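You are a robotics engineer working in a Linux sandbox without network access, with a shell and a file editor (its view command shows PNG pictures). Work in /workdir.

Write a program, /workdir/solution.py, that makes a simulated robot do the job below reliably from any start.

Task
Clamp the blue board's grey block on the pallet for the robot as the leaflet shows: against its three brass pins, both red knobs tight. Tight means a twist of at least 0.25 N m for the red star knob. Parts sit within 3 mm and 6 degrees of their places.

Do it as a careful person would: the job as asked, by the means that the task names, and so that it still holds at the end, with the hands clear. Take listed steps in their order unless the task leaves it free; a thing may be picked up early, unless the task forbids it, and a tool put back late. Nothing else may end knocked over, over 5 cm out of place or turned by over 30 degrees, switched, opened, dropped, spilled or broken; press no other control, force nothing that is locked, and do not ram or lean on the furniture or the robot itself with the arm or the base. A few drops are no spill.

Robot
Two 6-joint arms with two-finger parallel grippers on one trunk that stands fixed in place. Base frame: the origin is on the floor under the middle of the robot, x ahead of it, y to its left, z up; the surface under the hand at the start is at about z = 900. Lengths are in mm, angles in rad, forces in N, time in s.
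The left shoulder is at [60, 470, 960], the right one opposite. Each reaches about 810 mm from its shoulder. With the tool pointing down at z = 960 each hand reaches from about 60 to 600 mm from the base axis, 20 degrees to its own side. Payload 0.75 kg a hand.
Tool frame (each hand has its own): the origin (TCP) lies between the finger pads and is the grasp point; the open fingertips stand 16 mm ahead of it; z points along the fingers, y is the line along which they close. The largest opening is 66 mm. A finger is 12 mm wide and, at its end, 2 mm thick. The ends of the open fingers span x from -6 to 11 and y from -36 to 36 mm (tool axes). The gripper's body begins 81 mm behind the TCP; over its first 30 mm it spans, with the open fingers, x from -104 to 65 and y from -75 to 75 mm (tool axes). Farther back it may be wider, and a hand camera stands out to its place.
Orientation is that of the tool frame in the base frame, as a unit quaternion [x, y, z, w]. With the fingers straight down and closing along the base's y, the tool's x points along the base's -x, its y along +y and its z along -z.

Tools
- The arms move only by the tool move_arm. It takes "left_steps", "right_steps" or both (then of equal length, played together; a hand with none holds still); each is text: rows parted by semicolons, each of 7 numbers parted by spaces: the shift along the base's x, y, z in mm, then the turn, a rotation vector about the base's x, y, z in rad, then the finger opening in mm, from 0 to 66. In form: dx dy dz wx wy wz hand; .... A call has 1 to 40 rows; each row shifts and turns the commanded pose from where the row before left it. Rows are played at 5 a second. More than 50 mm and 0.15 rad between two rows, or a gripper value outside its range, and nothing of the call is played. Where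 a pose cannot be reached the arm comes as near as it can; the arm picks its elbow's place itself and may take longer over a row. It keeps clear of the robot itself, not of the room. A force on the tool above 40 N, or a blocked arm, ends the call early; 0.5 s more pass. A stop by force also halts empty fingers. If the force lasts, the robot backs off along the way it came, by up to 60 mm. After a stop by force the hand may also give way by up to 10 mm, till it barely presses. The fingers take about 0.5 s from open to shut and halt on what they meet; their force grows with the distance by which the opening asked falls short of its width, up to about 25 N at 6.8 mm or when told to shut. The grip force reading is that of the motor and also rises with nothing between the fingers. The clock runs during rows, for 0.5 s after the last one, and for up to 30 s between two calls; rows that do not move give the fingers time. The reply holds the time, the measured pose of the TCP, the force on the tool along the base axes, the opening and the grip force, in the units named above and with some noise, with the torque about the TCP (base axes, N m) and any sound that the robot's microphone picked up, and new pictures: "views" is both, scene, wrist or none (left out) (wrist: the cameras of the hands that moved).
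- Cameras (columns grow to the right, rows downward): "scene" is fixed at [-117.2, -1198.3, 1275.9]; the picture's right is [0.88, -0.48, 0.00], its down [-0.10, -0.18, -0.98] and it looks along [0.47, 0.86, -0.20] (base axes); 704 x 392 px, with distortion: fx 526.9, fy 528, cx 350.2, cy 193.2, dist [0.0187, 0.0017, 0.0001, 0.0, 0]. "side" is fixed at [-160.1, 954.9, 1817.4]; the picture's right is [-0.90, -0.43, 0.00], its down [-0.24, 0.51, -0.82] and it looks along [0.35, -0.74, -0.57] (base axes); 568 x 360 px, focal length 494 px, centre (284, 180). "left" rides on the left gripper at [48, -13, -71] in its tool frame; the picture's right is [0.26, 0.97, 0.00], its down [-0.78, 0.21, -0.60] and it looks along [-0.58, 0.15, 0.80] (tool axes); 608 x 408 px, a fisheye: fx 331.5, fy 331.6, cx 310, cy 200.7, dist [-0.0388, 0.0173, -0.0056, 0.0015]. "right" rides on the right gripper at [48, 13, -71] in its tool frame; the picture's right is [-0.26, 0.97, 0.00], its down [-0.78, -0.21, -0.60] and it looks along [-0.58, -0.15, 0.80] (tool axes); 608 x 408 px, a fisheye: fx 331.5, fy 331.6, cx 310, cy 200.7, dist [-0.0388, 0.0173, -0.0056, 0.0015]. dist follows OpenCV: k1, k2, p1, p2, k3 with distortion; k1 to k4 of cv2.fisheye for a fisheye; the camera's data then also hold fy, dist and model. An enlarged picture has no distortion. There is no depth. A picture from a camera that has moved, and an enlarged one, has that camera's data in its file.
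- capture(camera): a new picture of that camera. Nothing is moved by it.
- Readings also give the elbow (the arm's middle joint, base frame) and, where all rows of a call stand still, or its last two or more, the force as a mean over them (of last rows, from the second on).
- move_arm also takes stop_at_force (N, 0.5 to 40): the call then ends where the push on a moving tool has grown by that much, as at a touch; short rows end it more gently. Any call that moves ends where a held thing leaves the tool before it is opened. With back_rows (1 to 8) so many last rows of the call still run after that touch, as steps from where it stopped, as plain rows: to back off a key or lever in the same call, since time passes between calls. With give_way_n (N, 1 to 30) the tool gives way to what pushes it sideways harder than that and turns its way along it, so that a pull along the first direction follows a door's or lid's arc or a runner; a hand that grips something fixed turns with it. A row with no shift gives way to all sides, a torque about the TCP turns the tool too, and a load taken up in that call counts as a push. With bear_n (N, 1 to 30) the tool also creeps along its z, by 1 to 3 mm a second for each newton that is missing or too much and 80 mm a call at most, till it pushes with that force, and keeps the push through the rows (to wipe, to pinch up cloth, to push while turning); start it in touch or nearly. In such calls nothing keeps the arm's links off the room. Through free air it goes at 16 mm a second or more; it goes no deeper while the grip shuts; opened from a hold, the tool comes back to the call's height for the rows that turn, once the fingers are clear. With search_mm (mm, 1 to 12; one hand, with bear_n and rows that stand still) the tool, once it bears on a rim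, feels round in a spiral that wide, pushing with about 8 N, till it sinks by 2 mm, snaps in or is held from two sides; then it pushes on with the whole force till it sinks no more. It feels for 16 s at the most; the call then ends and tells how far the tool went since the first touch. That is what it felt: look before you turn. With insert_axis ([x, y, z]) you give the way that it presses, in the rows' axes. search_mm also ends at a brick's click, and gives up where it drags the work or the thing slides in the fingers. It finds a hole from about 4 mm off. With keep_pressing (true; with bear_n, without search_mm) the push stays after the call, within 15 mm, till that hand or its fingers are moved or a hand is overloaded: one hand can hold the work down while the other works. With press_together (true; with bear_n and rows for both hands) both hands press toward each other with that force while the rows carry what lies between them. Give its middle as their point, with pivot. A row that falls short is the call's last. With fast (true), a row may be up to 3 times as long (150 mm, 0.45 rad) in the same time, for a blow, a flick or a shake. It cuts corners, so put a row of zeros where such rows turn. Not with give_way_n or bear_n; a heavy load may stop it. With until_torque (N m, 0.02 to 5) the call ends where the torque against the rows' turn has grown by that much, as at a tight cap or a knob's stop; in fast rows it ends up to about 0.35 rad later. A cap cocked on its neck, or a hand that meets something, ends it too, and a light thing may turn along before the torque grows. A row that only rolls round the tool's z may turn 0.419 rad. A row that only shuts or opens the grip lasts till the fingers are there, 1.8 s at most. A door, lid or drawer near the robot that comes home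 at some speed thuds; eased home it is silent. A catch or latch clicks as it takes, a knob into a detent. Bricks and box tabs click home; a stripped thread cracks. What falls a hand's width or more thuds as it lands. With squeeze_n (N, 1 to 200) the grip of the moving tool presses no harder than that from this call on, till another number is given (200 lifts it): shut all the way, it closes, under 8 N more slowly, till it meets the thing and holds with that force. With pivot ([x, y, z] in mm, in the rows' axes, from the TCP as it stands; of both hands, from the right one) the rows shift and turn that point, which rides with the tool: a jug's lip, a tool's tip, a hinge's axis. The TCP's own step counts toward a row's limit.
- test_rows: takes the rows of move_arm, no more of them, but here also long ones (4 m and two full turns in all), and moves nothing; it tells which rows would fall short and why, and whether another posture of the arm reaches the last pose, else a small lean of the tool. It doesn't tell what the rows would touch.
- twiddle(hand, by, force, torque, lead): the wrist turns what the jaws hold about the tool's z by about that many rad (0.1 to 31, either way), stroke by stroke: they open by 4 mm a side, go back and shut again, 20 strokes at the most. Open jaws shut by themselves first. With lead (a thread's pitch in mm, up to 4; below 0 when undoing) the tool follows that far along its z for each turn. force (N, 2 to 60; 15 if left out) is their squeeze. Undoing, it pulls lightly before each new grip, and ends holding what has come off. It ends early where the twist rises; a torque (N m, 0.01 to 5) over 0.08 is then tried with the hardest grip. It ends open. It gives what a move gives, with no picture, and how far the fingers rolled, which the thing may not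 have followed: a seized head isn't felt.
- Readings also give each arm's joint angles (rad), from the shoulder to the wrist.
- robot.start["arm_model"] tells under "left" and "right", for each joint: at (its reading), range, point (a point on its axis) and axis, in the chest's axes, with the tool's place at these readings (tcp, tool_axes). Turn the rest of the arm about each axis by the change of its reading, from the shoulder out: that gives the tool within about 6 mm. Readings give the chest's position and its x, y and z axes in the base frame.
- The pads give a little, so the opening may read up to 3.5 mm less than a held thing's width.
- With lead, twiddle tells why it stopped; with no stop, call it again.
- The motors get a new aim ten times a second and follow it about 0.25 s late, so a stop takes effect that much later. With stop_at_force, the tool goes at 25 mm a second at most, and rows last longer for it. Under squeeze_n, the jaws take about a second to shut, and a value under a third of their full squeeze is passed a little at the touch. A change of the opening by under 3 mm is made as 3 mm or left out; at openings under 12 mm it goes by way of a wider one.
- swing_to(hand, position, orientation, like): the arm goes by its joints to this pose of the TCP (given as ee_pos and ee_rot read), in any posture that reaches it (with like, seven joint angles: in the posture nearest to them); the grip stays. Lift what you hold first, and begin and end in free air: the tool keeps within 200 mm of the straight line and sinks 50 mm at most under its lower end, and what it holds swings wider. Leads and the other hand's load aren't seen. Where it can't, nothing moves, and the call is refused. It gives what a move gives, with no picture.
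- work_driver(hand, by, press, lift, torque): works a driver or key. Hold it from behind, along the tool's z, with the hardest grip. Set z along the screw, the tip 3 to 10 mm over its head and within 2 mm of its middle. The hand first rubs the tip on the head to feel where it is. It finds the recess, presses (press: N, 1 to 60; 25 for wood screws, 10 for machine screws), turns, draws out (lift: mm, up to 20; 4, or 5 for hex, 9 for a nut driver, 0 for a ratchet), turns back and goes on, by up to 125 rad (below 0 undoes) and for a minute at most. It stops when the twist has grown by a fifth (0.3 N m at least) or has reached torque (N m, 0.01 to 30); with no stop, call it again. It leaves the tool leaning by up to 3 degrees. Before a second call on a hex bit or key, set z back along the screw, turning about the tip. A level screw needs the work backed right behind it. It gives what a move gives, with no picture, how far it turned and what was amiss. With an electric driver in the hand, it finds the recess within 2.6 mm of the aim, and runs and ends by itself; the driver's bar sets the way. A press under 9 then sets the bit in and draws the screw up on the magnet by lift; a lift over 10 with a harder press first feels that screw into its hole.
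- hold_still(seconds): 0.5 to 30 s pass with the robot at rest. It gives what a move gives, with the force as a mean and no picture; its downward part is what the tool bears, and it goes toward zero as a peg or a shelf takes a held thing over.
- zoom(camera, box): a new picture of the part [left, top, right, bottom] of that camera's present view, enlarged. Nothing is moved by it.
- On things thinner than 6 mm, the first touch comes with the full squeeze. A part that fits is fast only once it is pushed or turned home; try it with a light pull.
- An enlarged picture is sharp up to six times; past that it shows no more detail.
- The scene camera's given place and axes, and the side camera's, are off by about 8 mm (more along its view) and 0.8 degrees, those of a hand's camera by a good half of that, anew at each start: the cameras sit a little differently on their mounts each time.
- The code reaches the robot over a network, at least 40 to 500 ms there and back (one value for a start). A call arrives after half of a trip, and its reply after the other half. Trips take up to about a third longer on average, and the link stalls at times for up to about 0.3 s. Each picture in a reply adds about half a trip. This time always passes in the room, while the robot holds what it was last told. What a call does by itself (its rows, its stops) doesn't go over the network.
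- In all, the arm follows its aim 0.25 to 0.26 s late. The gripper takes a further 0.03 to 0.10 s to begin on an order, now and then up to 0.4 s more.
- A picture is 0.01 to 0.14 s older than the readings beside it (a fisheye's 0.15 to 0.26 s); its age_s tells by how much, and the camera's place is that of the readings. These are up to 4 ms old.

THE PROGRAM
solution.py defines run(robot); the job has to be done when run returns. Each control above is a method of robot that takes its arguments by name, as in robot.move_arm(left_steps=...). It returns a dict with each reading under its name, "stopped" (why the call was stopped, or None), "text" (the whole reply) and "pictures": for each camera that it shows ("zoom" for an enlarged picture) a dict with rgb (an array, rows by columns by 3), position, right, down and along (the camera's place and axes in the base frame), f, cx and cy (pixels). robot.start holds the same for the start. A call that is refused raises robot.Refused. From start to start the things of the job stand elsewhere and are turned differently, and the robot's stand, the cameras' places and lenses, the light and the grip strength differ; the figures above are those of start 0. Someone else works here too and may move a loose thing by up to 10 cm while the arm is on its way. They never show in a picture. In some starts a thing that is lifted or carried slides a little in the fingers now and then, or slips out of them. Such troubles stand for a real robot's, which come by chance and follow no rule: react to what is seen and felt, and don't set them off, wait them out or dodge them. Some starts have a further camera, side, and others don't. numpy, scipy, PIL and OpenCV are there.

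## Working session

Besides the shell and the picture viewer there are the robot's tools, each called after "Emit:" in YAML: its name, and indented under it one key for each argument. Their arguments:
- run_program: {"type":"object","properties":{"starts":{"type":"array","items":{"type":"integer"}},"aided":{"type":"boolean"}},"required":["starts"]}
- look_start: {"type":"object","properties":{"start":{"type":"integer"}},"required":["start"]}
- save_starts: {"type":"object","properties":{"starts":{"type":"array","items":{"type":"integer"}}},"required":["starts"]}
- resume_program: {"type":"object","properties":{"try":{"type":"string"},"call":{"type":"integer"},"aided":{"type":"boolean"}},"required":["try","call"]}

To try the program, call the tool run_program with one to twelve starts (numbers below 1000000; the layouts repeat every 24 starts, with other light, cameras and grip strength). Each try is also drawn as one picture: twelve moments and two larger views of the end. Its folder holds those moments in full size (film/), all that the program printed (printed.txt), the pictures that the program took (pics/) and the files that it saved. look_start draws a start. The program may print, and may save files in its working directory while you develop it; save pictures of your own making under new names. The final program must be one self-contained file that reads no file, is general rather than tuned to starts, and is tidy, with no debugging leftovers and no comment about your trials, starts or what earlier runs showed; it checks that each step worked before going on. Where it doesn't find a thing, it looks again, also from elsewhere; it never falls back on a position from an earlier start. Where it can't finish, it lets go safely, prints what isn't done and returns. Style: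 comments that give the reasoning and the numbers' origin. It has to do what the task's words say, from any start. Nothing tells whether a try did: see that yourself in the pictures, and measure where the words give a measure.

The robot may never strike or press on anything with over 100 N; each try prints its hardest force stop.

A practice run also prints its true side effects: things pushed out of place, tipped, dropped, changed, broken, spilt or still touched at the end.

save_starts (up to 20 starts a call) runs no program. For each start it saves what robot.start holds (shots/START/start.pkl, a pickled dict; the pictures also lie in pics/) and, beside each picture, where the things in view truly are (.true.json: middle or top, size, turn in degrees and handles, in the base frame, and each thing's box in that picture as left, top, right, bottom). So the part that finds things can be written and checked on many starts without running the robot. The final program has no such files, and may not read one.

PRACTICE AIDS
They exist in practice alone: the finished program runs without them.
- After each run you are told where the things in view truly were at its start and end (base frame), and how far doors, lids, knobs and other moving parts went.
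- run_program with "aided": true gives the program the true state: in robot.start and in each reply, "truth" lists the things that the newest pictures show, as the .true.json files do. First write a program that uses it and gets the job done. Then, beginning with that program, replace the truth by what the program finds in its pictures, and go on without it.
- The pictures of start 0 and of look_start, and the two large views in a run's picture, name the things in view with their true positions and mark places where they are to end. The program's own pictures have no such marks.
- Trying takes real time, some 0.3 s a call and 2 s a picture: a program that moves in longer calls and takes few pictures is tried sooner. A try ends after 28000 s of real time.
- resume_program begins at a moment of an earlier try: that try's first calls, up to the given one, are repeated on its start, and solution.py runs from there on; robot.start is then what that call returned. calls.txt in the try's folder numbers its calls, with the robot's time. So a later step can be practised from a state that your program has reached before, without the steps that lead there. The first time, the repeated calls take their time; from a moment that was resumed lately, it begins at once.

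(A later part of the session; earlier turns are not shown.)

Emit:
run_program:
  starts: [48,49,50,51,52,53,54,55,56,57,58,47]
  aided: false

```text
start 48: the program ran to its end; ended at 1460 s after 784 calls; force stops 0; side effects: none; picture: runs/026_start48/film.png
truly, at the start (base frame, mm): brass stop pin middle [320.0, -206.0, 925.0], turned -90.0 degrees; brass stop pin middle [320.0, -256.0, 925.0], turned -90.0 degrees; brass stop pin middle [320.0, -306.0, 925.0], turned -90.0 degrees; small grey block middle [380.0, -256.0, 952.0], turned -90.0 degrees; heel pillar middle [518.0, -238.0, 911.0], turned 90.0 degrees; black clamp strap middle [317.0, -416.0, 933.0], turned -90.0 degrees; heel pillar middle [366.0, -145.0, 943.0], turned 112.0 degrees; black clamp strap middle [377.0, -416.0, 933.0], turned -90.0 degrees; red star knob middle [442.0, -361.0, 935.0], turned -90.0 degrees; red star knob middle [442.0, -441.0, 935.0], turned -90.0 degrees; clamp kit board middle [380.0, -331.0, 913.0], turned -90.0 degrees; red T-handle vice wrench middle [599.0, -301.0, 912.0], turned -85.0 degrees; swarf tin middle [590.0, -420.0, 925.0], turned -90.0 degrees; blue shop rag middle [622.0, 318.0, 901.0], its own corners [[506.0, 427.0, 901.0], [512.0, 209.0, 901.0], [732.0, 214.0, 901.0], [726.0, 431.0, 901.0]], 100% lying open; job card middle [570.0, 650.0, 840.0], turned -94.0 degrees; paint brush middle [580.0, -610.0, 908.0], turned -82.0 degrees
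truly, at the end (base frame, mm): brass stop pin middle [485.0, -1.0, 929.0], turned -57.0 degrees; brass stop pin middle [485.0, 43.0, 929.0], turned -64.0 degrees; brass stop pin middle [459.0, 66.0, 929.0], turned -130.0 degrees; small grey block middle [460.0, 21.0, 956.0], turned -89.0 degrees; heel pillar middle [460.0, -81.0, 956.0], turned 3.0 degrees; black clamp strap middle [459.0, -47.0, 994.0], turned -89.0 degrees; heel pillar middle [459.0, 123.0, 956.0], turned 51.0 degrees; black clamp strap middle [460.0, 89.0, 994.0], turned 93.0 degrees; red star knob middle [459.0, 87.0, 1015.0], turned -111.0 degrees; red star knob middle [460.0, -45.0, 1015.0], turned -128.0 degrees; clamp kit board middle [380.0, -331.0, 913.0], turned -90.0 degrees; swarf tin middle [590.0, -420.0, 925.0], turned -90.0 degrees; swarf curl middle [597.0, -420.0, 909.0], turned -87.0 degrees; red T-handle vice wrench middle [599.0, -303.0, 912.0], turned -83.0 degrees; swarf curl middle [610.0, -423.0, 909.0], turned -81.0 degrees; paint brush middle [580.0, -610.0, 908.0], turned -82.0 degrees
truly, parts that move: front vice jaw slides from -12 (shut) to 22 (open) mm: 0 at the start, 0 to 0 on the way, 0 at the end; red plate lock lever turns from 0 (shut) to 60 (open) degrees: 0 at the start, 0 to 0 on the way, 0 at the end
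The block is clamped.

start 49: the program ran to its end; ended at 1369 s after 742 calls; force stops 0; side effects: none; picture: runs/026_start49/film.png
truly, at the start (base frame, mm): brass stop pin middle [279.0, -100.0, 919.0], turned -101.0 degrees; brass stop pin middle [330.0, -135.0, 925.0], turned -90.0 degrees; brass stop pin middle [278.0, -152.0, 919.0], turned -96.0 degrees; small grey block middle [390.0, -135.0, 952.0], turned -90.0 degrees; heel pillar middle [528.0, -111.0, 911.0], turned 89.0 degrees; black clamp strap middle [328.0, -295.0, 933.0], turned -90.0 degrees; heel pillar middle [281.0, -64.0, 943.0], turned -75.0 degrees; black clamp strap middle [388.0, -295.0, 933.0], turned -90.0 degrees; red star knob middle [453.0, -240.0, 935.0], turned -90.0 degrees; red star knob middle [453.0, -320.0, 935.0], turned -90.0 degrees; clamp kit board middle [390.0, -210.0, 913.0], turned -90.0 degrees; steel pallet middle [460.0, 120.0, 955.0], turned -90.0 degrees; red T-handle vice wrench middle [599.0, -201.0, 912.0], turned -85.0 degrees; swarf tin middle [590.0, -320.0, 925.0], turned -90.0 degrees; pallet leaflet middle [705.0, 84.0, 1033.0], turned -88.0 degrees
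truly, at the end (base frame, mm): brass stop pin middle [485.0, 142.0, 929.0], turned 12.0 degrees; brass stop pin middle [485.0, 98.0, 929.0], turned -40.0 degrees; brass stop pin middle [460.0, 165.0, 929.0], turned -153.0 degrees; small grey block middle [460.0, 121.0, 956.0], turned -90.0 degrees; heel pillar middle [460.0, 18.0, 956.0], turned 18.0 degrees; black clamp strap middle [459.0, 188.0, 994.0], turned 90.0 degrees; heel pillar middle [460.0, 222.0, 956.0], turned -67.0 degrees; black clamp strap middle [459.0, 52.0, 994.0], turned -87.0 degrees; red star knob middle [460.0, 186.0, 1015.0], turned -37.0 degrees; red star knob middle [459.0, 54.0, 1015.0], turned -117.0 degrees; clamp kit board middle [390.0, -210.0, 913.0], turned -90.0 degrees; paint brush middle [580.0, -510.0, 908.0], turned -82.0 degrees; swarf tin middle [590.0, -320.0, 925.0], turned -90.0 degrees; blue shop rag middle [622.0, 418.0, 901.0], its own corners [[506.0, 527.0, 901.0], [512.0, 309.0, 901.0], [732.0, 314.0, 901.0], [726.0, 532.0, 901.0]], 100% lying open
truly, parts that move: front vice jaw slides from -12 (shut) to 22 (open) mm: 0 at the start, 0 to 0 on the way, 0 at the end; red plate lock lever turns from 0 (shut) to 60 (open) degrees: 0 at the start, 0 to 0 on the way, 0 at the end
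The block is clamped.

start 50: the program ran to its end; ended at 1458 s after 783 calls; force stops 0; side effects: none; picture: runs/026_start50/film.png
truly, at the start (base frame, mm): brass stop pin middle [385.0, 7.0, 919.0], turned 11.0 degrees; brass stop pin middle [332.0, -72.0, 919.0], turned 4.0 degrees; brass stop pin middle [330.0, -176.0, 919.0], turned 55.0 degrees; small grey block middle [440.0, -85.0, 952.0], turned -90.0 degrees; heel pillar middle [500.0, -325.0, 943.0], turned -90.0 degrees; black clamp strap middle [378.0, -245.0, 933.0], turned -90.0 degrees; heel pillar middle [425.0, 2.0, 943.0], turned -40.0 degrees; black clamp strap middle [438.0, -245.0, 933.0], turned -90.0 degrees; red star knob middle [503.0, -190.0, 935.0], turned -90.0 degrees; red star knob middle [503.0, -270.0, 935.0], turned -90.0 degrees; clamp kit board middle [440.0, -160.0, 913.0], turned -90.0 degrees; steel pallet middle [510.0, 170.0, 955.0], turned -90.0 degrees; swarf curl middle [620.0, -270.0, 909.0], turned -99.0 degrees; swarf curl middle [633.0, -273.0, 909.0], turned -93.0 degrees; swarf tin middle [640.0, -270.0, 925.0], turned -90.0 degrees; red T-handle vice wrench middle [649.0, -151.0, 912.0], turned -85.0 degrees
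truly, at the end (base frame, mm): brass stop pin middle [536.0, 148.0, 929.0], turned -40.0 degrees; brass stop pin middle [536.0, 192.0, 929.0], turned -20.0 degrees; brass stop pin middle [510.0, 214.0, 929.0], turned 34.0 degrees; small grey block middle [511.0, 170.0, 956.0], turned -90.0 degrees; heel pillar middle [510.0, 68.0, 956.0], turned -153.0 degrees; black clamp strap middle [510.0, 102.0, 994.0], turned -89.0 degrees; heel pillar middle [510.0, 272.0, 956.0], turned -28.0 degrees; black clamp strap middle [510.0, 238.0, 994.0], turned 90.0 degrees; red star knob middle [510.0, 236.0, 1015.0], turned 39.0 degrees; red star knob middle [510.0, 104.0, 1015.0], turned 98.0 degrees; paint brush middle [630.0, -460.0, 908.0], turned -82.0 degrees; clamp kit board middle [440.0, -160.0, 913.0], turned -90.0 degrees
truly, parts that move: front vice jaw slides from -12 (shut) to 22 (open) mm: 0 at the start, 0 to 0 on the way, 0 at the end
The block is clamped.

start 51: the program ran to its end; ended at 1434 s after 750 calls; force stops 0; side effects: none; picture: runs/026_start51/film.png
truly, at the start (base frame, mm): brass stop pin middle [330.0, -85.0, 925.0], turned -90.0 degrees; brass stop pin middle [275.0, -139.0, 919.0], turned -179.0 degrees; brass stop pin middle [330.0, -185.0, 925.0], turned -90.0 degrees; small grey block middle [390.0, -135.0, 952.0], turned -90.0 degrees; heel pillar middle [381.0, -17.0, 911.0], turned 179.0 degrees; black clamp strap middle [328.0, -295.0, 933.0], turned -90.0 degrees; heel pillar middle [528.0, -132.0, 911.0], turned 91.0 degrees; black clamp strap middle [388.0, -295.0, 933.0], turned -90.0 degrees; red star knob middle [453.0, -240.0, 935.0], turned -90.0 degrees; red star knob middle [453.0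, -320.0, 935.0], turned -90.0 degrees; clamp kit board middle [390.0, -210.0, 913.0], turned -90.0 degrees; steel pallet middle [460.0, 120.0, 955.0], turned -90.0 degrees; red T-handle vice wrench middle [599.0, -201.0, 912.0], turned -85.0 degrees; swarf tin middle [590.0, -320.0, 925.0], turned -90.0 degrees; swarf curl middle [610.0, -323.0, 909.0], turned -81.0 degrees; paint brush middle [580.0, -510.0, 908.0], turned -82.0 degrees
truly, at the end (base frame, mm): brass stop pin middle [485.0, 98.0, 929.0], turned -137.0 degrees; brass stop pin middle [486.0, 142.0, 929.0], turned -57.0 degrees; brass stop pin middle [460.0, 164.0, 929.0], turned -124.0 degrees; small grey block middle [461.0, 120.0, 956.0], turned -90.0 degrees; heel pillar middle [460.0, 222.0, 956.0], turned -61.0 degrees; black clamp strap middle [459.0, 188.0, 994.0], turned 90.0 degrees; heel pillar middle [460.0, 18.0, 956.0], turned 64.0 degrees; black clamp strap middle [459.0, 52.0, 994.0], turned -87.0 degrees; red star knob middle [460.0, 186.0, 1015.0], turned -95.0 degrees; red star knob middle [460.0, 54.0, 1015.0], turned -54.0 degrees; clamp kit board middle [390.0, -210.0, 913.0], turned -90.0 degrees; paint brush middle [580.0, -510.0, 908.0], turned -82.0 degrees; swarf tin middle [590.0, -320.0, 925.0], turned -90.0 degrees; blue shop rag middle [622.0, 418.0, 901.0], its own corners [[506.0, 527.0, 901.0], [512.0, 309.0, 901.0], [732.0, 314.0, 901.0], [726.0, 532.0, 901.0]], 100% lying open
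The block is clamped.

start 52: the program did not end by itself; ended at 66 s after 22 calls; force stops 0; side effects: none; picture: runs/026_start52/film.png
truly, at the start (base frame, mm): brass stop pin middle [330.0, 15.0, 925.0], turned -90.0 degrees; brass stop pin middle [330.0, -35.0, 925.0], turned -90.0 degrees; brass stop pin middle [278.0, -102.0, 919.0], turned -116.0 degrees; small grey block middle [390.0, -35.0, 952.0], turned -90.0 degrees; heel pillar middle [501.0, 58.0, 943.0], turned 94.0 degrees; black clamp strap middle [328.0, -195.0, 933.0], turned -90.0 degrees; heel pillar middle [489.0, -279.0, 943.0], turned 83.0 degrees; black clamp strap middle [388.0, -195.0, 933.0], turned -90.0 degrees; red star knob middle [453.0, -140.0, 935.0], turned -90.0 degrees; red star knob middle [453.0, -220.0, 935.0], turned -90.0 degrees; steel pallet middle [460.0, 220.0, 955.0], turned -90.0 degrees; clamp kit board middle [390.0, -110.0, 913.0], turned -90.0 degrees; red T-handle vice wrench middle [599.0, -101.0, 912.0], turned -85.0 degrees
truly, at the end (base frame, mm): brass stop pin middle [330.0, 15.0, 925.0], turned -90.0 degrees; brass stop pin middle [330.0, -35.0, 925.0], turned -90.0 degrees; brass stop pin middle [278.0, -102.0, 919.0], turned -116.0 degrees; small grey block middle [390.0, -35.0, 952.0], turned -90.0 degrees; heel pillar middle [501.0, 58.0, 943.0], turned 94.0 degrees; black clamp strap middle [328.0, -195.0, 933.0], turned -90.0 degrees; heel pillar middle [489.0, -279.0, 943.0], turned 83.0 degrees; black clamp strap middle [388.0, -195.0, 933.0], turned -90.0 degrees; red star knob middle [453.0, -140.0, 935.0], turned -90.0 degrees; red star knob middle [453.0, -220.0, 935.0], turned -90.0 degrees; clamp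 kit board middle [390.0, -110.0, 913.0], turned -90.0 degrees; red T-handle vice wrench middle [599.0, -101.0, 912.0], turned -85.0 degrees; swarf tin middle [590.0, -220.0, 925.0], turned -90.0 degrees; steel pallet middle [460.0, 220.0, 955.0], turned -90.0 degrees; pallet leaflet middle [712.0, 182.0, 1033.0], turned -90.0 degrees; blue shop rag middle [622.0, 518.0, 901.0], its own corners [[506.0, 627.0, 901.0], [512.0, 409.0, 901.0], [732.0, 414.0, 901.0], [726.0, 632.0, 901.0]], 100% lying open
truly, parts that move: front vice jaw slides from -12 (shut) to 22 (open) mm: 0 at the start, 0 to 0 on the way, 0 at the end

start 53: the program ran to its end; ended at 1333 s after 786 calls; force stops 0; side effects: none; picture: runs/026_start53/film.png
truly, at the start (base frame, mm): brass stop pin middle [276.0, -102.0, 919.0], turned -100.0 degrees; brass stop pin middle [330.0, -135.0, 925.0], turned -90.0 degrees; brass stop pin middle [330.0, -185.0, 925.0], turned -90.0 degrees; small grey block middle [390.0, -135.0, 952.0], turned -90.0 degrees; heel pillar middle [291.0, -44.0, 943.0], turned -81.0 degrees; black clamp strap middle [328.0, -295.0, 933.0], turned -90.0 degrees; heel pillar middle [457.0, -45.0, 943.0], turned -59.0 degrees; black clamp strap middle [388.0, -295.0, 933.0], turned -90.0 degrees; red star knob middle [453.0, -240.0, 935.0], turned -90.0 degrees; red star knob middle [453.0, -320.0, 935.0], turned -90.0 degrees; clamp kit board middle [390.0, -210.0, 913.0], turned -90.0 degrees; steel pallet middle [460.0, 120.0, 955.0], turned -90.0 degrees; red T-handle vice wrench middle [599.0, -201.0, 912.0], turned -85.0 degrees; swarf tin middle [590.0, -320.0, 925.0], turned -90.0 degrees; pallet leaflet middle [685.0, 87.0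, 1033.0], turned -92.0 degrees
truly, at the end (base frame, mm): brass stop pin middle [485.0, 142.0, 929.0], turned -65.0 degrees; brass stop pin middle [485.0, 98.0, 929.0], turned -92.0 degrees; brass stop pin middle [460.0, 165.0, 929.0], turned -124.0 degrees; small grey block middle [460.0, 120.0, 956.0], turned -90.0 degrees; heel pillar middle [460.0, 222.0, 956.0], turned 51.0 degrees; black clamp strap middle [460.0, 52.0, 994.0], turned -90.0 degrees; heel pillar middle [460.0, 18.0, 956.0], turned -95.0 degrees; black clamp strap middle [459.0, 188.0, 994.0], turned 90.0 degrees; red star knob middle [460.0, 54.0, 1015.0], turned -53.0 degrees; red star knob middle [460.0, 186.0, 1015.0], turned 25.0 degrees; clamp kit board middle [390.0, -210.0, 913.0], turned -90.0 degrees; paint brush middle [580.0, -510.0, 908.0], turned -82.0 degrees; swarf tin middle [590.0, -320.0, 925.0], turned -90.0 degrees; blue shop rag middle [622.0, 418.0, 901.0], its own corners [[506.0, 527.0, 901.0], [512.0, 309.0, 901.0], [732.0, 314.0, 901.0], [726.0, 532.0, 901.0]], 100% lying open
The block is clamped.

start 54: the program ran to its end; ended at 1026 s after 540 calls; force stops 0; side effects: none; picture: runs/026_start54/film.png
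truly, at the start (base frame, mm): brass stop pin middle [282.0, 120.0, 919.0], turned -82.0 degrees; brass stop pin middle [278.0, 90.0, 919.0], turned -91.0 degrees; brass stop pin middle [330.0, 15.0, 925.0], turned -90.0 degrees; small grey block middle [390.0, 65.0, 952.0], turned -90.0 degrees; heel pillar middle [298.0, -180.0, 943.0], turned 133.0 degrees; black clamp strap middle [328.0, -95.0, 933.0], turned -90.0 degrees; heel pillar middle [505.0, 156.0, 943.0], turned -133.0 degrees; black clamp strap middle [388.0, -95.0, 933.0], turned -90.0 degrees; red star knob middle [453.0, -40.0, 935.0], turned -90.0 degrees; red star knob middle [453.0, -120.0, 935.0], turned -90.0 degrees; clamp kit board middle [390.0, -10.0, 913.0], turned -90.0 degrees; steel pallet middle [460.0, 320.0, 955.0], turned -90.0 degrees; red T-handle vice wrench middle [599.0, -1.0, 912.0], turned -85.0 degrees; swarf tin middle [590.0, -120.0, 925.0], turned -90.0 degrees; pallet leaflet middle [708.0, 278.0, 1033.0], turned -89.0 degrees
truly, at the end (base frame, mm): brass stop pin middle [485.0, 298.0, 929.0], turned -73.0 degrees; brass stop pin middle [460.0, 365.0, 929.0], turned -126.0 degrees; brass stop pin middle [485.0, 342.0, 929.0], turned 8.0 degrees; small grey block middle [460.0, 321.0, 956.0], turned -90.0 degrees; heel pillar middle [459.0, 218.0, 956.0], turned -86.0 degrees; black clamp strap middle [459.0, 388.0, 994.0], turned 89.0 degrees; heel pillar middle [460.0, 422.0, 956.0], turned -130.0 degrees; black clamp strap middle [459.0, 253.0, 994.0], turned -89.0 degrees; red star knob middle [460.0, 386.0, 1015.0], turned 24.0 degrees; red star knob middle [460.0, 254.0, 1015.0], turned 40.0 degrees; steel pallet middle [460.0, 320.0, 955.0], turned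 -90.0 degrees; paint brush middle [580.0, -310.0, 908.0], turned -82.0 degrees; blue shop rag middle [622.0, 618.0, 901.0], its own corners [[506.0, 727.0, 901.0], [512.0, 509.0, 901.0], [732.0, 514.0, 901.0], [726.0, 731.0, 901.0]], 100% lying open
truly, parts that move: red plate lock lever turns from 0 (shut) to 60 (open) degrees: 0 at the start, 0 to 0 on the way, 0 at the end; front vice jaw slides from -12 (shut) to 22 (open) mm: 0 at the start, 0 to 0 on the way, 0 at the end
The block is clamped.

start 55: the program did not end by itself; ended at 68 s after 24 calls; force stops 0; side effects: none; picture: runs/026_start55/film.png
truly, at the start (base frame, mm): brass stop pin middle [341.0, 110.0, 919.0], turned -73.0 degrees; brass stop pin middle [325.0, 21.0, 919.0], turned -12.0 degrees; brass stop pin middle [326.0, -28.0, 919.0], turned -14.0 degrees; small grey block middle [440.0, 15.0, 952.0], turned -90.0 degrees; heel pillar middle [498.0, 128.0, 926.0], turned 117.0 degrees; black clamp strap middle [378.0, -145.0, 933.0], turned -90.0 degrees; heel pillar middle [500.0, 0.0, 952.0], turned -90.0 degrees; black clamp strap middle [438.0, -145.0, 933.0], turned -90.0 degrees; red star knob middle [503.0, -90.0, 935.0], turned -90.0 degrees; red star knob middle [503.0, -170.0, 935.0], turned -90.0 degrees; steel pallet middle [510.0, 270.0, 955.0], turned -90.0 degrees; clamp kit board middle [440.0, -60.0, 913.0], turned -90.0 degrees; red T-handle vice wrench middle [649.0, -51.0, 912.0], turned -85.0 degrees; pallet leaflet middle [738.0, 227.0, 1033.0], turned -89.0 degrees
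truly, at the end (base frame, mm): brass stop pin middle [341.0, 110.0, 919.0], turned -73.0 degrees; brass stop pin middle [325.0, 21.0, 919.0], turned -12.0 degrees; brass stop pin middle [326.0, -28.0, 919.0], turned -14.0 degrees; small grey block middle [440.0, 15.0, 952.0], turned -90.0 degrees; heel pillar middle [498.0, 128.0, 926.0], turned 117.0 degrees; black clamp strap middle [378.0, -145.0, 933.0], turned -90.0 degrees; heel pillar middle [500.0, 0.0, 952.0], turned -90.0 degrees; black clamp strap middle [438.0, -145.0, 933.0], turned -90.0 degrees; red star knob middle [503.0, -90.0, 935.0], turned -90.0 degrees; red star knob middle [503.0, -170.0, 935.0], turned -90.0 degrees; clamp kit board middle [440.0, -60.0, 913.0], turned -90.0 degrees; swarf tin middle [640.0, -170.0, 925.0], turned -90.0 degrees; swarf curl middle [633.0, -173.0, 909.0], turned -93.0 degrees; swarf curl middle [647.0, -170.0, 909.0], turned -87.0 degrees; paint brush middle [630.0, -360.0, 908.0], turned -82.0 degrees; swarf curl middle [660.0, -173.0, 909.0], turned -81.0 degrees

start 56: the program ran to its end; ended at 1478 s after 709 calls; force stops 0; side effects: none; picture: runs/026_start56/film.png
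truly, at the start (base frame, mm): brass stop pin middle [288.0, 54.0, 919.0], turned 127.0 degrees; brass stop pin middle [283.0, -80.0, 919.0], turned 88.0 degrees; brass stop pin middle [341.0, -98.0, 925.0], turned -92.0 degrees; small grey block middle [403.0, -50.0, 952.0], turned -92.0 degrees; heel pillar middle [466.0, 65.0, 923.0], turned -7.0 degrees; black clamp strap middle [335.0, -208.0, 933.0], turned -92.0 degrees; heel pillar middle [337.0, 83.0, 911.0], turned -177.0 degrees; black clamp strap middle [395.0, -210.0, 933.0], turned -92.0 degrees; red star knob middle [462.0, -157.0, 935.0], turned -92.0 degrees; red star knob middle [459.0, -237.0, 935.0], turned -92.0 degrees; clamp kit board middle [400.0, -125.0, 913.0], turned -92.0 degrees; steel pallet middle [460.0, 220.0, 955.0], turned -90.0 degrees; red T-handle vice wrench middle [599.0, -101.0, 912.0], turned -85.0 degrees; swarf tin middle [590.0, -220.0, 925.0], turned -90.0 degrees
truly, at the end (base frame, mm): brass stop pin middle [485.0, 242.0, 929.0], turned -151.0 degrees; brass stop pin middle [485.0, 198.0, 929.0], turned 28.0 degrees; brass stop pin middle [460.0, 265.0, 929.0], turned -120.0 degrees; small grey block middle [460.0, 221.0, 956.0], turned -90.0 degrees; heel pillar middle [460.0, 118.0, 956.0], turned -62.0 degrees; black clamp strap middle [460.0, 288.0, 994.0], turned 91.0 degrees; heel pillar middle [460.0, 322.0, 956.0], turned -62.0 degrees; black clamp strap middle [459.0, 153.0, 994.0], turned -90.0 degrees; red star knob middle [460.0, 154.0, 1015.0], turned 7.0 degrees; red star knob middle [460.0, 286.0, 1015.0], turned 86.0 degrees; steel pallet middle [460.0, 220.0, 955.0], turned -90.0 degrees; paint brush middle [580.0, -410.0, 908.0], turned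 -82.0 degrees; blue shop rag middle [622.0, 518.0, 901.0], its own corners [[506.0, 627.0, 901.0], [512.0, 409.0, 901.0], [732.0, 414.0, 901.0], [726.0, 632.0, 901.0]], 100% lying open; clamp kit board middle [400.0, -125.0, 913.0], turned -92.0 degrees
truly, parts that move: front vice jaw slides from -12 (shut) to 22 (open) mm: 0 at the start, 0 to 0 on the way, 0 at the end
Setback: a block is not where it was.
The block is clamped.

start 57: the program ran to its end; ended at 1884 s after 1053 calls; force stops 0; side effects: none; picture: runs/026_start57/film.png
truly, at the start (base frame, mm): brass stop pin middle [386.0, -56.0, 919.0], turned 115.0 degrees; brass stop pin middle [442.0, -245.0, 925.0], turned -91.0 degrees; brass stop pin middle [382.0, -301.0, 919.0], turned 51.0 degrees; small grey block middle [502.0, -246.0, 952.0], turned -91.0 degrees; heel pillar middle [428.0, -126.0, 911.0], turned 179.0 degrees; black clamp strap middle [438.0, -405.0, 933.0], turned -91.0 degrees; heel pillar middle [562.0, -261.0, 952.0], turned -91.0 degrees; black clamp strap middle [498.0, -406.0, 933.0], turned -91.0 degrees; red star knob middle [563.0, -351.0, 935.0], turned -91.0 degrees; red star knob middle [562.0, -431.0, 935.0], turned -91.0 degrees; clamp kit board middle [501.0, -321.0, 913.0], turned -91.0 degrees
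truly, at the end (base frame, mm): brass stop pin middle [585.0, 43.0, 929.0], turned 152.0 degrees; brass stop pin middle [586.0, -1.0, 929.0], turned 11.0 degrees; brass stop pin middle [559.0, 66.0, 929.0], turned 92.0 degrees; small grey block middle [560.0, 21.0, 956.0], turned 91.0 degrees; heel pillar middle [559.0, 123.0, 956.0], turned 96.0 degrees; black clamp strap middle [561.0, -46.0, 994.0], turned -91.0 degrees; heel pillar middle [561.0, -81.0, 956.0], turned -66.0 degrees; black clamp strap middle [559.0, 89.0, 994.0], turned 91.0 degrees; red star knob middle [560.0, -45.0, 1015.0], turned -72.0 degrees; red star knob middle [559.0, 87.0, 1015.0], turned -78.0 degrees; clamp kit board middle [501.0, -321.0, 913.0], turned -91.0 degrees
truly, parts that move: front vice jaw slides from -12 (shut) to 22 (open) mm: 0 at the start, 0 to 0 on the way, 0 at the end; red plate lock lever turns from 0 (shut) to 60 (open) degrees: 0 at the start, 0 to 0 on the way, 0 at the end
The block is clamped.

start 58: the program ran to its end; ended at 2524 s after 1000 calls; force stops 0; side effects: none; picture: runs/026_start58/film.png
truly, at the start (base frame, mm): brass stop pin middle [310.0, 60.0, 908.0], turned -90.0 degrees; brass stop pin middle [329.0, 30.0, 919.0], turned -69.0 degrees; brass stop pin middle [387.0, -40.0, 925.0], turned -90.0 degrees; small grey block middle [447.0, 10.0, 952.0], turned -90.0 degrees; heel pillar middle [329.0, -114.0, 943.0], turned 115.0 degrees; black clamp strap middle [385.0, -150.0, 933.0], turned -90.0 degrees; heel pillar middle [485.0, 124.0, 925.0], turned 173.0 degrees; black clamp strap middle [445.0, -150.0, 933.0], turned -90.0 degrees; red star knob middle [510.0, -96.0, 935.0], turned -90.0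 degrees; red star knob middle [510.0, -176.0, 935.0], turned -90.0 degrees; clamp kit board middle [447.0, -65.0, 913.0], turned -90.0 degrees; steel pallet middle [510.0, 270.0, 955.0], turned -90.0 degrees; red T-handle vice wrench middle [649.0, -51.0, 912.0], turned -85.0 degrees; swarf tin middle [640.0, -170.0, 925.0], turned -90.0 degrees
truly, at the end (base frame, mm): brass stop pin middle [510.0, 315.0, 929.0], turned -77.0 degrees; brass stop pin middle [535.0, 248.0, 929.0], turned -50.0 degrees; brass stop pin middle [535.0, 292.0, 929.0], turned 60.0 degrees; small grey block middle [509.0, 271.0, 956.0], turned -90.0 degrees; heel pillar middle [510.0, 372.0, 956.0], turned 48.0 degrees; black clamp strap middle [509.0, 203.0, 994.0], turned -89.0 degrees; heel pillar middle [509.0, 168.0, 956.0], turned 114.0 degrees; black clamp strap middle [509.0, 339.0, 994.0], turned 90.0 degrees; red star knob middle [510.0, 336.0, 1015.0], turned 36.0 degrees; red star knob middle [509.0, 204.0, 1015.0], turned 9.0 degrees; steel pallet middle [509.0, 270.0, 955.0], turned -90.0 degrees; paint brush middle [630.0, -360.0, 908.0], turned -82.0 degrees
truly, parts that move: front vice jaw slides from -12 (shut) to 22 (open) mm: 0 at the start, 0 to 0 on the way, 0 at the end; red plate lock lever turns from 0 (shut) to 60 (open) degrees: 0 at the start, 0 to 0 on the way, 0 at the end
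Setback: a pillar is nowhere to be seen.
Setback: a pillar is nowhere to be seen.
Setback: a pillar is nowhere to be seen.
Setback: a pillar is nowhere to be seen.
Setback: a pillar is nowhere to be seen.
Setback: a pillar is nowhere to be seen.
Setback: a pillar is nowhere to be seen.
The block is clamped.

start 47: the program ran to its end; ended at 1715 s after 919 calls; force stops 0; side effects: none; picture: runs/026_start47/film.png
truly, at the start (base frame, mm): brass stop pin middle [380.0, -185.0, 925.0], turned -90.0 degrees; brass stop pin middle [332.0, -206.0, 919.0], turned 5.0 degrees; brass stop pin middle [380.0, -285.0, 925.0], turned -90.0 degrees; small grey block middle [440.0, -235.0, 952.0], turned -90.0 degrees; heel pillar middle [518.0, -122.0, 926.0], turned -39.0 degrees; black clamp strap middle [378.0, -395.0, 933.0], turned -90.0 degrees; heel pillar middle [500.0, -250.0, 952.0], turned -90.0 degrees; black clamp strap middle [438.0, -395.0, 933.0], turned -90.0 degrees; red star knob middle [503.0, -340.0, 935.0], turned -90.0 degrees; red star knob middle [503.0, -420.0, 935.0], turned -90.0 degrees; clamp kit board middle [440.0, -310.0, 913.0], turned -90.0 degrees; red T-handle vice wrench middle [649.0, -301.0, 912.0], turned -85.0 degrees; blue shop rag middle [672.0, 318.0, 901.0], its own corners [[556.0, 427.0, 901.0], [562.0, 209.0, 901.0], [782.0, 214.0, 901.0], [776.0, 432.0, 901.0]], 100% lying open; job card middle [620.0, 650.0, 840.0], turned -94.0 degrees; swarf tin middle [640.0, -420.0, 925.0], turned -90.0 degrees; steel pallet middle [510.0, 20.0, 955.0], turned -90.0 degrees
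truly, at the end (base frame, mm): brass stop pin middle [510.0, 65.0, 929.0], turned -100.0 degrees; brass stop pin middle [535.0, -1.0, 929.0], turned 61.0 degrees; brass stop pin middle [535.0, 42.0, 929.0], turned -7.0 degrees; small grey block middle [509.0, 21.0, 956.0], turned -89.0 degrees; heel pillar middle [510.0, 122.0, 956.0], turned 169.0 degrees; black clamp strap middle [510.0, -48.0, 994.0], turned -89.0 degrees; heel pillar middle [510.0, -81.0, 956.0], turned -53.0 degrees; black clamp strap middle [509.0, 89.0, 994.0], turned 90.0 degrees; red star knob middle [510.0, 86.0, 1015.0], turned -20.0 degrees; red star knob middle [510.0, -46.0, 1015.0], turned -129.0 degrees; clamp kit board middle [440.0, -310.0, 913.0], turned -90.0 degrees; swarf tin middle [640.0, -420.0, 925.0], turned -90.0 degrees; red T-handle vice wrench middle [649.0, -301.0, 912.0], turned -85.0 degrees; paint brush middle [630.0, -610.0, 908.0], turned -82.0 degrees
truly, parts that move: front vice jaw slides from -12 (shut) to 22 (open) mm: 0 at the start, 0 to 0 on the way, 0 at the end; red plate lock lever turns from 0 (shut) to 60 (open) degrees: 0 at the start, 0 to 0 on the way, 0 at the end
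The block is clamped.
```

```bash
cd /workdir; free -m; nproc; cp -r src src_v26; ls runs | tail -15; for s in 52 55; do ls -la runs/026_start$s | head -20; cat runs/026_start$s/printed.txt | tail -20; tail -5 runs/026_start$s/calls.txt; done; dmesg 2>/dev/null | tail
```

```text
               total        used        free      shared  buff/cache   available
Mem:            3984         371        3501          13         349        3613
Swap:              0           0           0
2
025_start23
025_start36
025_start39
026_start47
026_start48
026_start49
026_start50
026_start51
026_start52
026_start53
026_start54
026_start55
026_start56
026_start57
026_start58
total 15108
drwxr-xr-x  4 agent agent     4096 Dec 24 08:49 .
drwxr-xr-x 93 agent agent     4096 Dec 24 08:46 ..
-rw-r--r--  1 agent agent      366 Jan  1  1970 calls.txt
drwxr-xr-x  2 agent agent     4096 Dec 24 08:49 film
-rw-r--r--  1 agent agent  1141777 Jan  1  1970 film.png
-rw-r--r--  1 agent agent     2085 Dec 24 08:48 log.txt
drwxr-xr-x  2 agent agent     4096 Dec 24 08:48 pics
-rw-r--r--  1 agent agent        0 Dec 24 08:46 printed.txt
-rw-r--r--  1 agent agent   105359 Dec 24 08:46 solution.py
-rw-r--r--  1 agent agent 14188610 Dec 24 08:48 trace.pkl
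18 56.7 s zoom
19 61.2 s move_arm
20 61.4 s zoom
21 65.2 s move_arm
22 65.5 s zoom
total 16244
drwxr-xr-x  4 agent agent     4096 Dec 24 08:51 .
drwxr-xr-x 93 agent agent     4096 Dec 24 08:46 ..
-rw-r--r--  1 agent agent      400 Jan  1  1970 calls.txt
drwxr-xr-x  2 agent agent     4096 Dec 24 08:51 film
-rw-r--r--  1 agent agent  1173598 Jan  1  1970 film.png
-rw-r--r--  1 agent agent     3231 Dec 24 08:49 log.txt
drwxr-xr-x  2 agent agent     4096 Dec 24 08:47 pics
-rw-r--r--  1 agent agent        0 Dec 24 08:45 printed.txt
-rw-r--r--  1 agent agent   105359 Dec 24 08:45 solution.py
-rw-r--r--  1 agent agent 15325879 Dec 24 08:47 trace.pkl
20 57.5 s zoom
21 62.3 s move_arm
22 62.4 s zoom
23 67.3 s move_arm
24 67.4 s zoom
```

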